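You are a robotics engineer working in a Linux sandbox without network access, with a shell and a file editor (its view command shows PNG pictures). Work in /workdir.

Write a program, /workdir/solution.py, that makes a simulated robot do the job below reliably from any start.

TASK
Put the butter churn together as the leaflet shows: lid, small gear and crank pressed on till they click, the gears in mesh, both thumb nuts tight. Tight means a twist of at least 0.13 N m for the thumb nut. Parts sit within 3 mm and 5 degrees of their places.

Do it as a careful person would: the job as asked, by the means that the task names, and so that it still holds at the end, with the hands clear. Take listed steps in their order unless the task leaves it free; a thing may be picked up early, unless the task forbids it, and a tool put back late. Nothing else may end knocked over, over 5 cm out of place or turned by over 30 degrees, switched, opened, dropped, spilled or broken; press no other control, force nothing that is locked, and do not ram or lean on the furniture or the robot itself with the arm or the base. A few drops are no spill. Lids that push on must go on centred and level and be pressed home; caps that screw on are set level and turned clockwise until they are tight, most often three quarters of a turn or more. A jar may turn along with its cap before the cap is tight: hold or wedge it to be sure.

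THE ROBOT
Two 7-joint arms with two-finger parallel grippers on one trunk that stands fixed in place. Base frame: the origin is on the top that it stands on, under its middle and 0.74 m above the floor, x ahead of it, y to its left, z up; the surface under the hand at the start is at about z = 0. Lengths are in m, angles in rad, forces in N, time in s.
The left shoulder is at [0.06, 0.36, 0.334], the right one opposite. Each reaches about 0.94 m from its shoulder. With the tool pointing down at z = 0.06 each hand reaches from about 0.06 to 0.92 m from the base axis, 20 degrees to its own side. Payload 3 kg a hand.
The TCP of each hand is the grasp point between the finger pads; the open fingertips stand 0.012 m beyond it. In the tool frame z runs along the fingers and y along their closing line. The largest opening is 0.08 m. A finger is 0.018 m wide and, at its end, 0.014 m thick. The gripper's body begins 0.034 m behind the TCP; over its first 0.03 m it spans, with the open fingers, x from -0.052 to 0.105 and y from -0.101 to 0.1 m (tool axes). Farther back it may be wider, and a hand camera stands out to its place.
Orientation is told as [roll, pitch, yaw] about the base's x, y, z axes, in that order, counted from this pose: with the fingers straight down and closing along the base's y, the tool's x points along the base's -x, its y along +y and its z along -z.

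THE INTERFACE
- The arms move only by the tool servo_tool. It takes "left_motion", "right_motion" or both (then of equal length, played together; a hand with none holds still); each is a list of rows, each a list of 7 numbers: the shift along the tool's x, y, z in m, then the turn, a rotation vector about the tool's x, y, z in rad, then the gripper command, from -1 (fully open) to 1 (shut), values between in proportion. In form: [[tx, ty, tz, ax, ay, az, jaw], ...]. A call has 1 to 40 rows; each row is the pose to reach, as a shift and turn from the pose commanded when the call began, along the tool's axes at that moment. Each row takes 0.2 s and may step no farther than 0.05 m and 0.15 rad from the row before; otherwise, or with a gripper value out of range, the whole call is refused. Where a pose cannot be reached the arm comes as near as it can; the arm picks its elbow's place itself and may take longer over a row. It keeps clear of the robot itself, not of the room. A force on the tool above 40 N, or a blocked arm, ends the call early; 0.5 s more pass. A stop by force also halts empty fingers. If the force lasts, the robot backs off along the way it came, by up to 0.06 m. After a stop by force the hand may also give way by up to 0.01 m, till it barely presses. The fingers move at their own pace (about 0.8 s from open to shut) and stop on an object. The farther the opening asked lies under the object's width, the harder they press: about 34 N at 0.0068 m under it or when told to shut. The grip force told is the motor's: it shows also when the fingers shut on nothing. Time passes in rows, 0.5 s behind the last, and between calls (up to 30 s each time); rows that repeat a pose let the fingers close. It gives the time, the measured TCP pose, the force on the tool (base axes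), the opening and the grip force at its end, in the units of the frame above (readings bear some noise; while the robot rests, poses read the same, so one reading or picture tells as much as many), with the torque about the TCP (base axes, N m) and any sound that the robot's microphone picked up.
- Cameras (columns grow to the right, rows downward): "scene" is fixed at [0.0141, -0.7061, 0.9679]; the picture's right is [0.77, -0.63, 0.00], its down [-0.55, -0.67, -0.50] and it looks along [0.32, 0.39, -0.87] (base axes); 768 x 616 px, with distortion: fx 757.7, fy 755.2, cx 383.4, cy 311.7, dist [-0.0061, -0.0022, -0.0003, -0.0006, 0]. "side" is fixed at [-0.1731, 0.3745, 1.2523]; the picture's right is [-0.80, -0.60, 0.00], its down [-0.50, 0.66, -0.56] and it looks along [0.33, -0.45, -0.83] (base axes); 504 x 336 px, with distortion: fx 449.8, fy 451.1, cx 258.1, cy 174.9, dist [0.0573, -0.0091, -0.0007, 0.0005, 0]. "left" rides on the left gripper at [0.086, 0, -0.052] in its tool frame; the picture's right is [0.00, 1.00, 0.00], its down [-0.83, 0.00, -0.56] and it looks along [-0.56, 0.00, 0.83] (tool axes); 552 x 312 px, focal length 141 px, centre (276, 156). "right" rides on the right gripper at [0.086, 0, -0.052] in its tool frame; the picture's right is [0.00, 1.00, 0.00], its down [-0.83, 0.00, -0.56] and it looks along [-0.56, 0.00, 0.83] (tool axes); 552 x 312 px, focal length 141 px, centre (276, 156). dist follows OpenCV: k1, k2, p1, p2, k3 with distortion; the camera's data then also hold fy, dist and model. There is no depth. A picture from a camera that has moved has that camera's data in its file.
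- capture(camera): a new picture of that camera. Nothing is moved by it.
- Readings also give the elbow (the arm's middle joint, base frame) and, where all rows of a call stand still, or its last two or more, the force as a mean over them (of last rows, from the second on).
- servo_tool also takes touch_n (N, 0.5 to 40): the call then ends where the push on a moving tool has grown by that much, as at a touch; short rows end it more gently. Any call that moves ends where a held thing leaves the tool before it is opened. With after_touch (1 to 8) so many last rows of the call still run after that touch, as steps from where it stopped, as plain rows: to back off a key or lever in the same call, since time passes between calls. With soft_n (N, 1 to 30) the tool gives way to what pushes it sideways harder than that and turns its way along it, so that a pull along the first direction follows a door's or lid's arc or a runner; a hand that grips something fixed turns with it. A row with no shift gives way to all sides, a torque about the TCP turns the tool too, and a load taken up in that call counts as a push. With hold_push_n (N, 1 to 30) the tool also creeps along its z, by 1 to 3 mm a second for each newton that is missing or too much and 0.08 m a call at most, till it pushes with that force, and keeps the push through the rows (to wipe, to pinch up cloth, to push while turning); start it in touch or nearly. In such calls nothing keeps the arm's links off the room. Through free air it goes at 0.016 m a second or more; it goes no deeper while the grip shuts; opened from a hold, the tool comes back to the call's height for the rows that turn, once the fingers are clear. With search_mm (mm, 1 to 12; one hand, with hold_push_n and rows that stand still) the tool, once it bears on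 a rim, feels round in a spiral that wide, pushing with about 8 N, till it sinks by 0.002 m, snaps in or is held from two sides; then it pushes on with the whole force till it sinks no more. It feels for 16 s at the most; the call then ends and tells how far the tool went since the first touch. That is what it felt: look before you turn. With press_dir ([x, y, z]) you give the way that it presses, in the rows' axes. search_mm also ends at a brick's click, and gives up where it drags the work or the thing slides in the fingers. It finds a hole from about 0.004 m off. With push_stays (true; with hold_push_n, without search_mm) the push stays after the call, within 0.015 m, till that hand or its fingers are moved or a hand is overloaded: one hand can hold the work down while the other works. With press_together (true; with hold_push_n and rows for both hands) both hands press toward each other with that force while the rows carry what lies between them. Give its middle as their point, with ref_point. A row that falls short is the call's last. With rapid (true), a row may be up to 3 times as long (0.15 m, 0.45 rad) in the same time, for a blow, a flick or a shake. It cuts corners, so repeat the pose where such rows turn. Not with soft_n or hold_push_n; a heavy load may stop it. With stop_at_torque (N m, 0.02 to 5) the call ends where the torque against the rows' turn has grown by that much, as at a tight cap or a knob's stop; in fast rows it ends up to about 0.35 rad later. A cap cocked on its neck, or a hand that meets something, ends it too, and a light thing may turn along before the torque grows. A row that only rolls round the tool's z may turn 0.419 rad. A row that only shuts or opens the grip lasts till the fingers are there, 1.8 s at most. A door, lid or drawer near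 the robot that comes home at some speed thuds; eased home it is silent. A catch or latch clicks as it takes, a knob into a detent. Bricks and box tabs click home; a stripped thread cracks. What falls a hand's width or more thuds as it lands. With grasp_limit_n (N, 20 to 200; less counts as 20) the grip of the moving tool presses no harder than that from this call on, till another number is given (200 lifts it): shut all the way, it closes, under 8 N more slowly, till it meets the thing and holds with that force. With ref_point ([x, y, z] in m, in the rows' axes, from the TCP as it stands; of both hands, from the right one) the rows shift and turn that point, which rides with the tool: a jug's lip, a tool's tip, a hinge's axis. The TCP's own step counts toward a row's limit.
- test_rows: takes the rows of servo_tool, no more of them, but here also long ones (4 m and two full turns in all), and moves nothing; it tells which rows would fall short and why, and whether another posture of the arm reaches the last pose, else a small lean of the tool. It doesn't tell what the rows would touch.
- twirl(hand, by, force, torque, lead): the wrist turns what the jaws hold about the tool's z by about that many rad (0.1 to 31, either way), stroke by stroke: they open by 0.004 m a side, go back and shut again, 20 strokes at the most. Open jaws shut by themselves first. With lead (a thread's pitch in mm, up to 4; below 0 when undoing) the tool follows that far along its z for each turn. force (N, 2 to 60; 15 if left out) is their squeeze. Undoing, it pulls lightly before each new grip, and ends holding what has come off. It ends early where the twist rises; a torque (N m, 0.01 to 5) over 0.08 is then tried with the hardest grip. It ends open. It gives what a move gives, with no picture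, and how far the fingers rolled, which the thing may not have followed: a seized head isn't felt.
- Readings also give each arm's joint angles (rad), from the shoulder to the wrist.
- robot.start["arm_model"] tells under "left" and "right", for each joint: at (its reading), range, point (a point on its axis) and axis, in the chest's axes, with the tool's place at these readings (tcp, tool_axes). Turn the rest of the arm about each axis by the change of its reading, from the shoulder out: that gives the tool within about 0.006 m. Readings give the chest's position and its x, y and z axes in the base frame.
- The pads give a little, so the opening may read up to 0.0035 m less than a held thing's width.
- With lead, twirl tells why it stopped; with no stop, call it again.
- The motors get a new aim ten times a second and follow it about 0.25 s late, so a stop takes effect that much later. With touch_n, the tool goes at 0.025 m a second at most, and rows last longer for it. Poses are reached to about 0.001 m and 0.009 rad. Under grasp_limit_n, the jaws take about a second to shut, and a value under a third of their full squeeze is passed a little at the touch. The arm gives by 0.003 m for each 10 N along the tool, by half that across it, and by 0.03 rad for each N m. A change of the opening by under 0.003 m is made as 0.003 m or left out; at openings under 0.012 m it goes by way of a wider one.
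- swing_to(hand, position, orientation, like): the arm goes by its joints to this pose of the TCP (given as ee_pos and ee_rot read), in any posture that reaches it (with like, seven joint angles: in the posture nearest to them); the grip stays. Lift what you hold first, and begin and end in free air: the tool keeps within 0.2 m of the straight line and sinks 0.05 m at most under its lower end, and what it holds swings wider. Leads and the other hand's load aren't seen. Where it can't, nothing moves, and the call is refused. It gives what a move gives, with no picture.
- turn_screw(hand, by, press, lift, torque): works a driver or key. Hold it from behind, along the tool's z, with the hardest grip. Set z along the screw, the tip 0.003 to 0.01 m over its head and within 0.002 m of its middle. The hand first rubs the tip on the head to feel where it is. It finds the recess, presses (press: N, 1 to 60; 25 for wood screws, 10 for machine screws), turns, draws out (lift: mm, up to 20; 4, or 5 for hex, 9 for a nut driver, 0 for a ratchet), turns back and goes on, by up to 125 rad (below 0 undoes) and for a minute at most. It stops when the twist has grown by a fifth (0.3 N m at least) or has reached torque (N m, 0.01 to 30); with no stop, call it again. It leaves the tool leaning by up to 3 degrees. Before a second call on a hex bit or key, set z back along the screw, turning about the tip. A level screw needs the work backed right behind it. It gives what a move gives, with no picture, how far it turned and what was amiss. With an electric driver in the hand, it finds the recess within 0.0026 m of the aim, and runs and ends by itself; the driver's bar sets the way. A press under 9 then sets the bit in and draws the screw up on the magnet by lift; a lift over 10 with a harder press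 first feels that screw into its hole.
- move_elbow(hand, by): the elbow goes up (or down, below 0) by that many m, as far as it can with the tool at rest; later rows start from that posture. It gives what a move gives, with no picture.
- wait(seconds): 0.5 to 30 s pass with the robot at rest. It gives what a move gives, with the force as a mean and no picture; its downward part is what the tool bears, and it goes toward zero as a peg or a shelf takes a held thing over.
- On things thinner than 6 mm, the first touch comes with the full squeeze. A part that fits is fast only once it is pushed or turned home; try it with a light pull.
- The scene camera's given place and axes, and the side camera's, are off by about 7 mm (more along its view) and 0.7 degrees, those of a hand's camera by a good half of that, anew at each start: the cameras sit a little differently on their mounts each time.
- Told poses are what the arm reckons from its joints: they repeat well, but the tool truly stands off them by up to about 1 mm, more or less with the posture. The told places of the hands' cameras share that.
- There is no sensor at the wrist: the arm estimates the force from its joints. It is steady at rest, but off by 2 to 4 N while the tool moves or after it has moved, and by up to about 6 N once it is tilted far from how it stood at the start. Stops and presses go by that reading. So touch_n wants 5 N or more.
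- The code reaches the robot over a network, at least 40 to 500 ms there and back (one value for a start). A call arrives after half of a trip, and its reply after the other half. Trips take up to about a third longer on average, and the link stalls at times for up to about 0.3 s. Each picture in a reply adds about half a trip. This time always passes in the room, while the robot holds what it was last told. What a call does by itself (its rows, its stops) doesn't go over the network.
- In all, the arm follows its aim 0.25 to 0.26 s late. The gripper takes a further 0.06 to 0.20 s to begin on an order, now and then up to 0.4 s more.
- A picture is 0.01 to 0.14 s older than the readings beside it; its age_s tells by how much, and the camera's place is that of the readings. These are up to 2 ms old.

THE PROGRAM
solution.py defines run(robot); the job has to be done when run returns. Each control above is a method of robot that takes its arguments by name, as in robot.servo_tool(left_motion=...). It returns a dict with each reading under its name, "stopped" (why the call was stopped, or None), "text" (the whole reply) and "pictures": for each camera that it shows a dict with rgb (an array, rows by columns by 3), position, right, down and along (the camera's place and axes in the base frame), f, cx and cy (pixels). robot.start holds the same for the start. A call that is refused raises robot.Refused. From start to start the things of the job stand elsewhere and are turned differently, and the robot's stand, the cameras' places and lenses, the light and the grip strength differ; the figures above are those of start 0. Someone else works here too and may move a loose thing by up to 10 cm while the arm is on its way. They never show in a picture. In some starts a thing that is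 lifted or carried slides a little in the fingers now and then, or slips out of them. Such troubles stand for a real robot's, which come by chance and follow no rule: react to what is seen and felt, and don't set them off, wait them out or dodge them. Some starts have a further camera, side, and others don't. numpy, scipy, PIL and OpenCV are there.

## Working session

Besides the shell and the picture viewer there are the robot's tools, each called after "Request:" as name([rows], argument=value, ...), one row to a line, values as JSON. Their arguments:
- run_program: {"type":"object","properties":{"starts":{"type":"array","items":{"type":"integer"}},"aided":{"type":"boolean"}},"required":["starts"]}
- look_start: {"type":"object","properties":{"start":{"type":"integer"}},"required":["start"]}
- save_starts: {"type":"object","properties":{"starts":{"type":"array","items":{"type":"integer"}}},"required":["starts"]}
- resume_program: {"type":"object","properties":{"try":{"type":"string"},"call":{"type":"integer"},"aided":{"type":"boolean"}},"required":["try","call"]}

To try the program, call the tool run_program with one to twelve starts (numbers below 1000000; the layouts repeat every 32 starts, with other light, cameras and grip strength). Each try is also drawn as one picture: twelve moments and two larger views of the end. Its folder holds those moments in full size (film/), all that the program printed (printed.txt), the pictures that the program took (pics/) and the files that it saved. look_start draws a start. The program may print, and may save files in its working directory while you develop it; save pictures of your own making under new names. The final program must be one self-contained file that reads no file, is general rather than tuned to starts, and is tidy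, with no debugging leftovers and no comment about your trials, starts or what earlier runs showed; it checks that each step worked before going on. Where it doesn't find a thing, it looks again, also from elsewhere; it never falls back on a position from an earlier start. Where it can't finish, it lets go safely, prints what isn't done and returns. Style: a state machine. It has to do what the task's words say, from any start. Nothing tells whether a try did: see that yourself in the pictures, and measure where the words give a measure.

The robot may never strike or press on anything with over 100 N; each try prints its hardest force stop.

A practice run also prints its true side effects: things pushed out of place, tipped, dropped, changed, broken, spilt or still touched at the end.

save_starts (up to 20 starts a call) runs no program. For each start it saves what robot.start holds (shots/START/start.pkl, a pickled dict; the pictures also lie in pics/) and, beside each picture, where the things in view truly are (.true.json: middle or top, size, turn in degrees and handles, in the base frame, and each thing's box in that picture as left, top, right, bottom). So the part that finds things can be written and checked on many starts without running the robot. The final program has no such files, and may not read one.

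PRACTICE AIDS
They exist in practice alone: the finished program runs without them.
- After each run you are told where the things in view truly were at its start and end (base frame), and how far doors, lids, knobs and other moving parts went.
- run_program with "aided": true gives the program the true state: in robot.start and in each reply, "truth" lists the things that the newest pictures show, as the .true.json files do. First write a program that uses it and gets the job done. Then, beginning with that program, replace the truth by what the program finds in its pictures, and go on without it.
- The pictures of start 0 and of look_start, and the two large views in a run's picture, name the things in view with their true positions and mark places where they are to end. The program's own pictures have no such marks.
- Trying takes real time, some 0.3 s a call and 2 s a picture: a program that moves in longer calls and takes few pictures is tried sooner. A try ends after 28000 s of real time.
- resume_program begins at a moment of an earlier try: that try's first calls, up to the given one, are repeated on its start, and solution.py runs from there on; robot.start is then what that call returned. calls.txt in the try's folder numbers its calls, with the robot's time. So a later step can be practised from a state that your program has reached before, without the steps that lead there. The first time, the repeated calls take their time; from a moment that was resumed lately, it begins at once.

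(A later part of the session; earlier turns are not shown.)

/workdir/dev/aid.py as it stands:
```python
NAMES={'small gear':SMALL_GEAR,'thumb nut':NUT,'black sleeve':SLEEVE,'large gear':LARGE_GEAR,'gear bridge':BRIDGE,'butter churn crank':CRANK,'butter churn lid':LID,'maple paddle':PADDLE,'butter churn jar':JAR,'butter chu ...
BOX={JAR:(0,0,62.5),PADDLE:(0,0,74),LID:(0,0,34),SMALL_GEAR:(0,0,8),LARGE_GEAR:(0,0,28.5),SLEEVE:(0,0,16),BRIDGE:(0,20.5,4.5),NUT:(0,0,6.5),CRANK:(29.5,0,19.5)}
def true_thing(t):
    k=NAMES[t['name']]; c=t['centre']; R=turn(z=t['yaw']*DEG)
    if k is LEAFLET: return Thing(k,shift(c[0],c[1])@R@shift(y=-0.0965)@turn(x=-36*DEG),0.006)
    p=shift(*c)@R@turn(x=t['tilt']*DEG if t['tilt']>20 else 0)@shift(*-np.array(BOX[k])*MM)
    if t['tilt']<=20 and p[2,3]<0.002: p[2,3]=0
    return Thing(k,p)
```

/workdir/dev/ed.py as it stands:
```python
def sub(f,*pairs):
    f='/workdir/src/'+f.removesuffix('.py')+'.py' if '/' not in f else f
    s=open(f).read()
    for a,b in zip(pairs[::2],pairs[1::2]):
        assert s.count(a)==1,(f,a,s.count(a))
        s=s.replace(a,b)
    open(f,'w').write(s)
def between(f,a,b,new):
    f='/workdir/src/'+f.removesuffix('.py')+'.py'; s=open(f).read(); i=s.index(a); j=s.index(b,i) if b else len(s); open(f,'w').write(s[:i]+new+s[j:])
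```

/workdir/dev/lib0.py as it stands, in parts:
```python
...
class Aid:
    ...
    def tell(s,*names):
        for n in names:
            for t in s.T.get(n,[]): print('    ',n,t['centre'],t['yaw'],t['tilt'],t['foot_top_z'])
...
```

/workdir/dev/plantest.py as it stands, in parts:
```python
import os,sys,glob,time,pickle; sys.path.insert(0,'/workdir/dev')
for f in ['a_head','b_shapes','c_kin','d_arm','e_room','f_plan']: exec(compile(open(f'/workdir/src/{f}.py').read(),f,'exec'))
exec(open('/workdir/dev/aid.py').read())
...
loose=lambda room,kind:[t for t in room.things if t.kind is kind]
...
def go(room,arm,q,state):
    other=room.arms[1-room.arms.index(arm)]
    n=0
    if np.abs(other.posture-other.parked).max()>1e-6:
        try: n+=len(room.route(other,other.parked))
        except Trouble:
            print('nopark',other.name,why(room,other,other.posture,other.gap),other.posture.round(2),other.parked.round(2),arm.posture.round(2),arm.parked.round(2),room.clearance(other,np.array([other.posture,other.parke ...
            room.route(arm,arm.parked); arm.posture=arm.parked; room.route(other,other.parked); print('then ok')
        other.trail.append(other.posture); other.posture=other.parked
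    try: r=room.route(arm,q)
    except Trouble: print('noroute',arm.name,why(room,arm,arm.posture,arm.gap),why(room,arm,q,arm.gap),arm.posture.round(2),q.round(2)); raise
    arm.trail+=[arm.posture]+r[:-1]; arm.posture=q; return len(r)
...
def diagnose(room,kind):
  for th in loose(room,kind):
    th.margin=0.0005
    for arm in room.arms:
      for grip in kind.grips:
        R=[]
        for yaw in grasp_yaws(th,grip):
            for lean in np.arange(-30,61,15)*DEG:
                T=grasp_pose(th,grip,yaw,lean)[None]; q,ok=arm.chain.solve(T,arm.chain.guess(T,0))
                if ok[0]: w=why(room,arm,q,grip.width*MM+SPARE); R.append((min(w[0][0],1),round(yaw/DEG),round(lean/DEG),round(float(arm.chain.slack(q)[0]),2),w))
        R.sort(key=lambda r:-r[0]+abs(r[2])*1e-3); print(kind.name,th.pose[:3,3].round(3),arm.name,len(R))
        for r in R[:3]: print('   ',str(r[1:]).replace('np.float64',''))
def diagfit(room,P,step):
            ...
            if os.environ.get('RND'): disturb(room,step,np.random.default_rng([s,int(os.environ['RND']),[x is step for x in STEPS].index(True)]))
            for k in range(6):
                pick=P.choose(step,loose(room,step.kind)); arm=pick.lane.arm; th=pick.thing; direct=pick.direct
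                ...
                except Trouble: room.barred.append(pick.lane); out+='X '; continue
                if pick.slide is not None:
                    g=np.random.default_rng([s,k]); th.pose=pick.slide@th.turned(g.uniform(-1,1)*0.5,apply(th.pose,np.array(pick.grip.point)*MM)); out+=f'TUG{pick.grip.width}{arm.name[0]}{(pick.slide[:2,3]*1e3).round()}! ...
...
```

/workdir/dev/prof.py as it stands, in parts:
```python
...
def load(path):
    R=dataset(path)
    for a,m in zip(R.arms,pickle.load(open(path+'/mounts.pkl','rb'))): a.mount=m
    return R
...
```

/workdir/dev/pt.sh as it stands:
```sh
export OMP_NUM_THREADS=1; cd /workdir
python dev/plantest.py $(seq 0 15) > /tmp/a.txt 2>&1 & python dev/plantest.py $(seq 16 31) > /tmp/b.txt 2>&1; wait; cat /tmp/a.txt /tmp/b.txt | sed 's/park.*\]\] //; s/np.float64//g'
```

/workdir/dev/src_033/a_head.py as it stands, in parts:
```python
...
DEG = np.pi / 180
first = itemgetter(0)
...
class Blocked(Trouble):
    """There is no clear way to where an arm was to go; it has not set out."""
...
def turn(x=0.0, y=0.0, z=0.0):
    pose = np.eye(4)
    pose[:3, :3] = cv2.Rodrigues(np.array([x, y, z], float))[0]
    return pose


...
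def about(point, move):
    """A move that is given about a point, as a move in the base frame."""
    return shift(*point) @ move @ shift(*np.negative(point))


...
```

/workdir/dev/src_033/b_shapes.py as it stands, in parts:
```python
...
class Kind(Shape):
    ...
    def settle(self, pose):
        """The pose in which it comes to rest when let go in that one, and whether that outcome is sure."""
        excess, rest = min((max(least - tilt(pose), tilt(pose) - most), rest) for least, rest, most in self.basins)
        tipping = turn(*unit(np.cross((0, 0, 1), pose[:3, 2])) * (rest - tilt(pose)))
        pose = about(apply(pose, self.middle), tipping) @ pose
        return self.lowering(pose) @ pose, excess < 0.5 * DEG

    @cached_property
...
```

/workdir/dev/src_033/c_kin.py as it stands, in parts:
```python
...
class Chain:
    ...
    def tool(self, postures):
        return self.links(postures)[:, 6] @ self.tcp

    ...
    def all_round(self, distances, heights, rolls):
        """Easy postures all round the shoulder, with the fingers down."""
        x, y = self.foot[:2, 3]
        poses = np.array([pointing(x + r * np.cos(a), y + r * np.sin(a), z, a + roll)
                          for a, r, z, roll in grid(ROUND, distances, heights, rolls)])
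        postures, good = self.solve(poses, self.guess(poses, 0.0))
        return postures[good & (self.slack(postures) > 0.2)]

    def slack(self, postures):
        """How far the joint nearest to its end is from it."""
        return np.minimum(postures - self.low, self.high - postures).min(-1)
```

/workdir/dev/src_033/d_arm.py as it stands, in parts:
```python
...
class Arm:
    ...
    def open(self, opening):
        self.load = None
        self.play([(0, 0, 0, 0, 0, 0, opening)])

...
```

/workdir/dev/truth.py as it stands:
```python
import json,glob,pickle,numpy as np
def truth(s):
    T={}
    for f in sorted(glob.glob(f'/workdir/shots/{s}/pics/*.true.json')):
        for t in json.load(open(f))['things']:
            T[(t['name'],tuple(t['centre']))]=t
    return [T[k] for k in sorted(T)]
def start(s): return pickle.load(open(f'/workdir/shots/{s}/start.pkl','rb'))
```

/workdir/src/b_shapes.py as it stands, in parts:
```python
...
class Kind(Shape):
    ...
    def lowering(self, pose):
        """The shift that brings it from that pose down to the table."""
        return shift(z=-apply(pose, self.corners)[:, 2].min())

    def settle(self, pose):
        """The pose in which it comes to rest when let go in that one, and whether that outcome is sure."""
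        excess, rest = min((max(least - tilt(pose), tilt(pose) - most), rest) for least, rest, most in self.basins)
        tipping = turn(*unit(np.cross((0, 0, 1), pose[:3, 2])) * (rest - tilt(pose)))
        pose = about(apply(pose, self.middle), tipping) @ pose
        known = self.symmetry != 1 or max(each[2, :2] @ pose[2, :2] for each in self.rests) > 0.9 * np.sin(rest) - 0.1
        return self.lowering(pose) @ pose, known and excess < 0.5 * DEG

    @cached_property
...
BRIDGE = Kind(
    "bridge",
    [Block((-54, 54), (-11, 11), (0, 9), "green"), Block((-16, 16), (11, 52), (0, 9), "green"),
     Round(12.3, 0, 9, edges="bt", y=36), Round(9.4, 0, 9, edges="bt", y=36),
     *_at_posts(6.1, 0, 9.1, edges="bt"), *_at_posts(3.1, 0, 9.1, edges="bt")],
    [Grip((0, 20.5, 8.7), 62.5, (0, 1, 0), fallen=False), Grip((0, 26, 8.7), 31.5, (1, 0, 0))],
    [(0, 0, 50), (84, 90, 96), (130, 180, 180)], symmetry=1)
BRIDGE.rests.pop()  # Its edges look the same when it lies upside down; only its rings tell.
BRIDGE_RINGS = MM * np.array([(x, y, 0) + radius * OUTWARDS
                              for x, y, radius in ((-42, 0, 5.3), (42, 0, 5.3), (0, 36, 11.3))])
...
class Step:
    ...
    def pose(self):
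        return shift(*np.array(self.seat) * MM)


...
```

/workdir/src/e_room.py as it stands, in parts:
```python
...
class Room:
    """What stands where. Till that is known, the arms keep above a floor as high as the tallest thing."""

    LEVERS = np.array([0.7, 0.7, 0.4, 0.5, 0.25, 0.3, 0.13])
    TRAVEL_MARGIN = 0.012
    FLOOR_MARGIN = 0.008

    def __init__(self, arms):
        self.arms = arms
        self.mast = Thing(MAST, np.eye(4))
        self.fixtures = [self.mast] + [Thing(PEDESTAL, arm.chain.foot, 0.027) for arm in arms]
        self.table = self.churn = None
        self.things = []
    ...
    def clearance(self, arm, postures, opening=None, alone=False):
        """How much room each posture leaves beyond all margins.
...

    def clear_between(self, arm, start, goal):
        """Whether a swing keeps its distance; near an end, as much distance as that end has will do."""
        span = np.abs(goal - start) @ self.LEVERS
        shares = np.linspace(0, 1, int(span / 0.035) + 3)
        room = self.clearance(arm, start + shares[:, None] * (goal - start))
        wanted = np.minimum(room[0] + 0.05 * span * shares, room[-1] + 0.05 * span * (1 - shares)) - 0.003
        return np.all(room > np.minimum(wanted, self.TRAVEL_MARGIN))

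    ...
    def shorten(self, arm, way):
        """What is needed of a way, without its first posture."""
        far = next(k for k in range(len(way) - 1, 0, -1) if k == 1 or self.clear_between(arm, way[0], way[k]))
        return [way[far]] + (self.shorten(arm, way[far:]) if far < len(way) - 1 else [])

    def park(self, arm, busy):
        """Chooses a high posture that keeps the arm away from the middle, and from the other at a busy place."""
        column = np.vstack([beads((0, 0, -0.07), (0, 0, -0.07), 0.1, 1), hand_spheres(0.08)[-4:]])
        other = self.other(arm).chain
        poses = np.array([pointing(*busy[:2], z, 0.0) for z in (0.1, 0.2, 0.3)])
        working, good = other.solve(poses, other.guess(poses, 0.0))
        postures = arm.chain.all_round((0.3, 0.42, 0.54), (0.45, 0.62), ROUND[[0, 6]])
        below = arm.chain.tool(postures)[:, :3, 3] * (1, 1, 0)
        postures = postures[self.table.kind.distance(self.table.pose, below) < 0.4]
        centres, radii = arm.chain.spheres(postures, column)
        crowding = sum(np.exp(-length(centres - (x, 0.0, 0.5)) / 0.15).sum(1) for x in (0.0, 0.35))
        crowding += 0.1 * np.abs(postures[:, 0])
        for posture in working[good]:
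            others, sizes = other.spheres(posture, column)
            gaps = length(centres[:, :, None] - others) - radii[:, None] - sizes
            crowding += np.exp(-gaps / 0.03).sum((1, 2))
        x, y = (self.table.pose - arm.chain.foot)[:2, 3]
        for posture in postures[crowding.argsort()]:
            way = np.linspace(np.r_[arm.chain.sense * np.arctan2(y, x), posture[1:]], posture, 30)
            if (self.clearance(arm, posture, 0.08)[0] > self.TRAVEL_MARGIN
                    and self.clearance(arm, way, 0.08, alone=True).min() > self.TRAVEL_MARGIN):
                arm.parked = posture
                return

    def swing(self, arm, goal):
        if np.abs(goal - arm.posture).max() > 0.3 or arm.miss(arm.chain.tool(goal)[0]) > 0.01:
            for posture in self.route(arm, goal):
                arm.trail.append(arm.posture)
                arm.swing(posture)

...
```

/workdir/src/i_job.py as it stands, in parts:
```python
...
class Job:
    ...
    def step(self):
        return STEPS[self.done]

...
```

```bash
cd /workdir; export OMP_NUM_THREADS=1; python - <<'E'
exec(open('/workdir/dev/ed.py').read())
sub('b_shapes','''BRIDGE.rests.pop()  # Its edges look the same when it lies upside down; only its rings tell.
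''','''del BRIDGE.rests[1:]  # It is sought lying flat, and only its rings tell which side is up.
''','''(84, 90, 96)''','''(87, 90, 93)''',
'''        known = self.symmetry != 1 or max(each[2, :2] @ pose[2, :2] for each in self.rests) > 0.9 * np.sin(rest) - 0.1
        return self.lowering(pose) @ pose, known and excess < 0.5 * DEG
''','''        return self.lowering(pose) @ pose, excess < 0.5 * DEG
''')
sub('/workdir/dev/plantest.py','''            for k in range(6):''','''            if os.environ.get('FLIP') and step.kind is BRIDGE: b=loose(room,BRIDGE)[0]; b.pose=about(b.centre,turn(*np.pi*b.pose[:3,1]))@b.pose
            for k in range(6):''')
E
FLIP=1 timeout 570 bash dev/pt.sh > /tmp/pt1.txt; python - <<'E'
import re
for l in open('/tmp/pt1.txt'):
    print(l.split(':')[0], ' '.join(w for w in l.split() if w.startswith(('bri','TUG','X','LOOP','FAIL'))), l.split()[-1])
E
```

```text
0 briR~(-23,66:92) briL~(60,-26:3) briL 20s
noroute left [((11.4), 'other', 38), ((25.8), 'pedR', 74), ((79.8), 'churn', 23)] [((6.4), 'pedL', 18), ((17.8), 'mast', 65), ((43.1), 'sleeve', 22)] [ 0.9   0.37  0.5   1.77 -0.2   1.06 -0.48] [ 2.29 -0.04  0.    2.95 -1.41  0.8  -0.32]
  -0.32]
noroute left [((11.4), 'other', 38), ((25.8), 'pedR', 74), ((79.8), 'churn', 23)] [((13.3), 'pedL', 16), ((41.8), 'mast', 51), ((82.0), 'sleeve', 30)] [ 0.9   0.37  0.5   1.77 -0.2   1.06 -0.48] [ 2.5  -0.08  0.    2.95 -1.29  1.11 -0.3 ]
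  ]
noroute right [((117.1), 'churn', 0), ((193.9), 'floor', 0), ((204.1), 'mast', 17)] [((5.1), 'other', 21), ((18.2), 'mast', 15), ((45.1), 'pedL', 91)] [ 0.52 -0.66  0.    1.93  0.    1.87  0.  ] [ 1.28  0.64  0.6   1.83 -0.27  1.58  0.21]
  0.21]
noroute left [((16.7), 'wall0', 80), ((67.8), 'wall1', 9), ((193.9), 'floor', 0)] [((9.2), 'mast', 83), ((14.0), 'pedL', 16), ((42.8), 'sleeve', 30)] [ 0.26 -0.66  0.    1.93 -0.    1.87 -0.  ] [ 1.36 -0.13  0.6   2.97 -2.1   0.28 -0.42]
  -0.42]
noroute right [((117.1), 'churn', 0), ((193.9), 'floor', 0), ((204.1), 'mast', 17)] [((1.3), 'mast', 16), ((14.3), 'other', 91), ((43.0), 'sleeve', 22)] [ 0.52 -0.66  0.    1.93  0.    1.87  0.  ] [ 1.25  0.63  0.6   1.95 -0.32  1.35  0.23]
  0.23]
noroute left [((16.7), 'wall0', 80), ((67.8), 'wall1', 9), ((193.9), 'floor', 0)] [((14.0), 'pedL', 16), ((42.8), 'sleeve', 23), ((48.0), 'mast', 22)] [ 0.26 -0.66  0.    1.93 -0.    1.87 -0.  ] [ 1.36 -0.13  0.6   2.97 -2.1   0.28 -3.56]
  -3.56]
1 X X X X X X LOOP 46s
2 briL~(-23,64:90) briL~(7,-39:45) briL 6s
3 briL~(7,8:180) briL~(-23,64:92) briL~(30,-35:25) briL 12s
4 briR~(-0,3:180) briR~(-23,66:90) briR~(60,-26:3) briR 7s
5 briL~(-8,-10:180) briL~(-23,66:92)<2,2> briL~(15,61:43) briL 10s
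6 briL~(-23,65:90) briL~(7,62:38) briL 10s
7 briR~(-0,1:180) briL~(-23,64:92) briL~(-8,55:25) briL 14s
8 briL~(30,35:180) briL~(-23,68:90) briL~(7,-37:45) briL 7s
9 briR~(-23,65:90) briR~(60,-25:3) briR 8s
10 briR~(-23,65:92) briR~(60,-27:5) briR 8s
11 briR~(-23,66:92) briR~(60,-28:3) briR 9s
12 briL~(-23,64:90) briL~(7,59:38) briL TUG20l[ 16s
13 briR~(-0,-3:180) briR~(-23,65:92) briR~(60,-27:5) briR 17s
14 briL~(45,-42:92) briL~(-0,58:30) briL 6s
15 briL~(-23,66:90)<2,3> briL~(15,62:43) briL 7s
16 briL~(7,4:180) briL~(-23,65:90) briL~(7,-36:45) briL 9s
17 briR~(45,-41:90) briR~(60,-25:5) briR 8s
18 briR~(-23,63:90) briR~(60,-27:3) briL 16s
19 briL~(-23,66:90) briL~(30,-34:25) briL 11s
20 briL~(-23,67:90) briL~(-23,50:18) briL 10s
21 briL~(-23,65:92) briL~(-0,58:33) briL 16s
22 briL~(-23,65:90) briL~(-0,-3:90) briL~(-0,-3:90) briL~(-0,-4:90) briL~(-0,-41:50) briL 12s
23 briL~(-0,-1:179) briL~(-23,-22:180) briL~(-23,65:90) briL~(7,-38:43) briL 10s
24 briR~(-23,-22:180) briR~(-23,67:90) briL~(30,-35:25) briL 8s
25 briL~(-23,65:92) briR~(52,-28:10) briL 8s
26 briL~(-23,65:90) briL~(-15,55:25) briL 19s
27 briR~(-23,66:90) briL~(60,-27:3) briL 8s
28 briL~(-0,-1:180) briL~(-23,65:90) briL~(7,61:38)<2,2> briL 15s
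29 briL~(-23,65:92) briL~(-8,53:28) briL 14s
30 briR~(-23,66:92) briL~(60,-26:1) briL 12s
31 briL~(-23,66:90) briR~(60,-28:3) briR 9s
```

```bash
cd /workdir; python dev/show.py runs/028_start161 blocked 0 400 | cut -c1-260
```

```text
 <START c0 t0>
 <SURVEY c2 t3>
 <PLAN0 c27 t43> <PICK c27 t43> <STAGE c40 t102>
 <PLAN0 c48 t115> <PICK c48 t115> <AIM c59 t134> <SEAT c66 t144> <CHECK c67 t153>
 <PLAN1 c71 t156> <PICK c71 t156> <AIM c85 t178> <SEAT c92 t188> <PRESS c93 t192> <MAKE_ROOM c94 t196> <CHECK c94 t196>
 <PLAN2 c98 t199> <PICK c98 t199> <AIM c108 t216> <SEAT c115 t224> <PRESS c119 t246> <CHECK c121 t254>
 <PLAN3 c126 t259> <PICK c126 t259> <AIM c136 t274> <SEAT c142 t282> <CHECK c146 t303>
 <PLAN4 c150 t307> <PICK c150 t307> <STAGE c163 t330>
 <PLAN4 c172 t344> <PICK c172 t344> <AIM c184 t363> <SEAT c191 t372> <CHECK c192 t378>
 <PLAN5 c196 t381> <PICK c196 t381> blocked no clear way for the left arm;
 <PLAN5 c197 t383> <PICK c197 t383> blocked no clear way for the left arm;
 <PLAN5 c198 t390> <PICK c198 t390> <STAGE c212 t420>
 <PLAN5 c223 t438> <PICK c223 t438> <AIM c233 t451> <SEAT c244 t465> <CHECK c245 t471>
 <PLAN6 c249 t475> <PICK c249 t475> <AIM c260 t493> <SEAT c268 t503> <CHECK c269 t508>
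 <PLAN7 c273 t511> <PICK c273 t511> <STAGE c285 t532>
 <PLAN7 c293 t544> <PICK c293 t544> <AIM c304 t561> <SEAT c311 t571> <TIGHTEN c312 t573>
```

```bash
cd /workdir; export OMP_NUM_THREADS=1; mkdir -p /tmp/nr; python - <<'E'
exec(open('/workdir/dev/ed.py').read())
sub('/workdir/dev/plantest.py','''    except Trouble: print('noroute',''','''    except Trouble:
        if os.environ.get('DUMP'): pickle.dump((room,arm,q),open(f'/tmp/nr/{s}_{time.time():.2f}.pkl','wb'))
        print('noroute',''')
E
(DUMP=1 K=14 timeout 280 python dev/plantest.py 1; DUMP=1 K=8 RND=2 timeout 280 python dev/plantest.py 1) > /tmp/a.txt &
(DUMP=1 K=8 RND=3 timeout 570 python dev/plantest.py $(seq 0 31)) > /tmp/b.txt; wait; ls /tmp/nr | cut -d_ -f1 | uniq -c; grep -E "FAIL|LOOP|Error|TUG|X" /tmp/b.txt | sed 's/park \[.*\]\] //;s/np.float64//g' | cut -c1-330
```

```text
     23 1
1: *112padL~(45,21:90) padL~(45,-44:3) padL *0lidL *90smaL~(-0,45:90) smaR~(45,-26:20) smaL *0larL *90sleR~(15,13:1)<2,2> sleL X X X X X X X X LOOP  51s
11: padL lidR~(-0,1:0) lidL smaL~(7,8:0) smaL *112TUG20r[-85.  85.]!0 larR~(22,-45:45) larR *0sleL sleL *0briL~(-15,-14:0)<2,2> briL thuR~(-0,1:0) thuL[3.9] thuR~(-15,-14:0) thuL[3.9] *81craR~(-30,52:1) craR  12s
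20: padR *0lidR *124smaL~(45,43:125) smaL~(-0,34:90) smaL~(-0,47:43) smaL larL sleL *90FAIL no arm can take the sleeve [array([0.141, 0.274, 0.008])] 8s
22: *112TUG65l[-50.  87.]!0 TUG20l[39. 10.]!0 padL~(-15,74:20) padL lidR smaR *112larL~(-23,72:15) larL sleL sleR~(-8,-10:0) sleR briR thuR[5.2] thuR[5.0] *81craR~(45,-36:3) craR  15s
```

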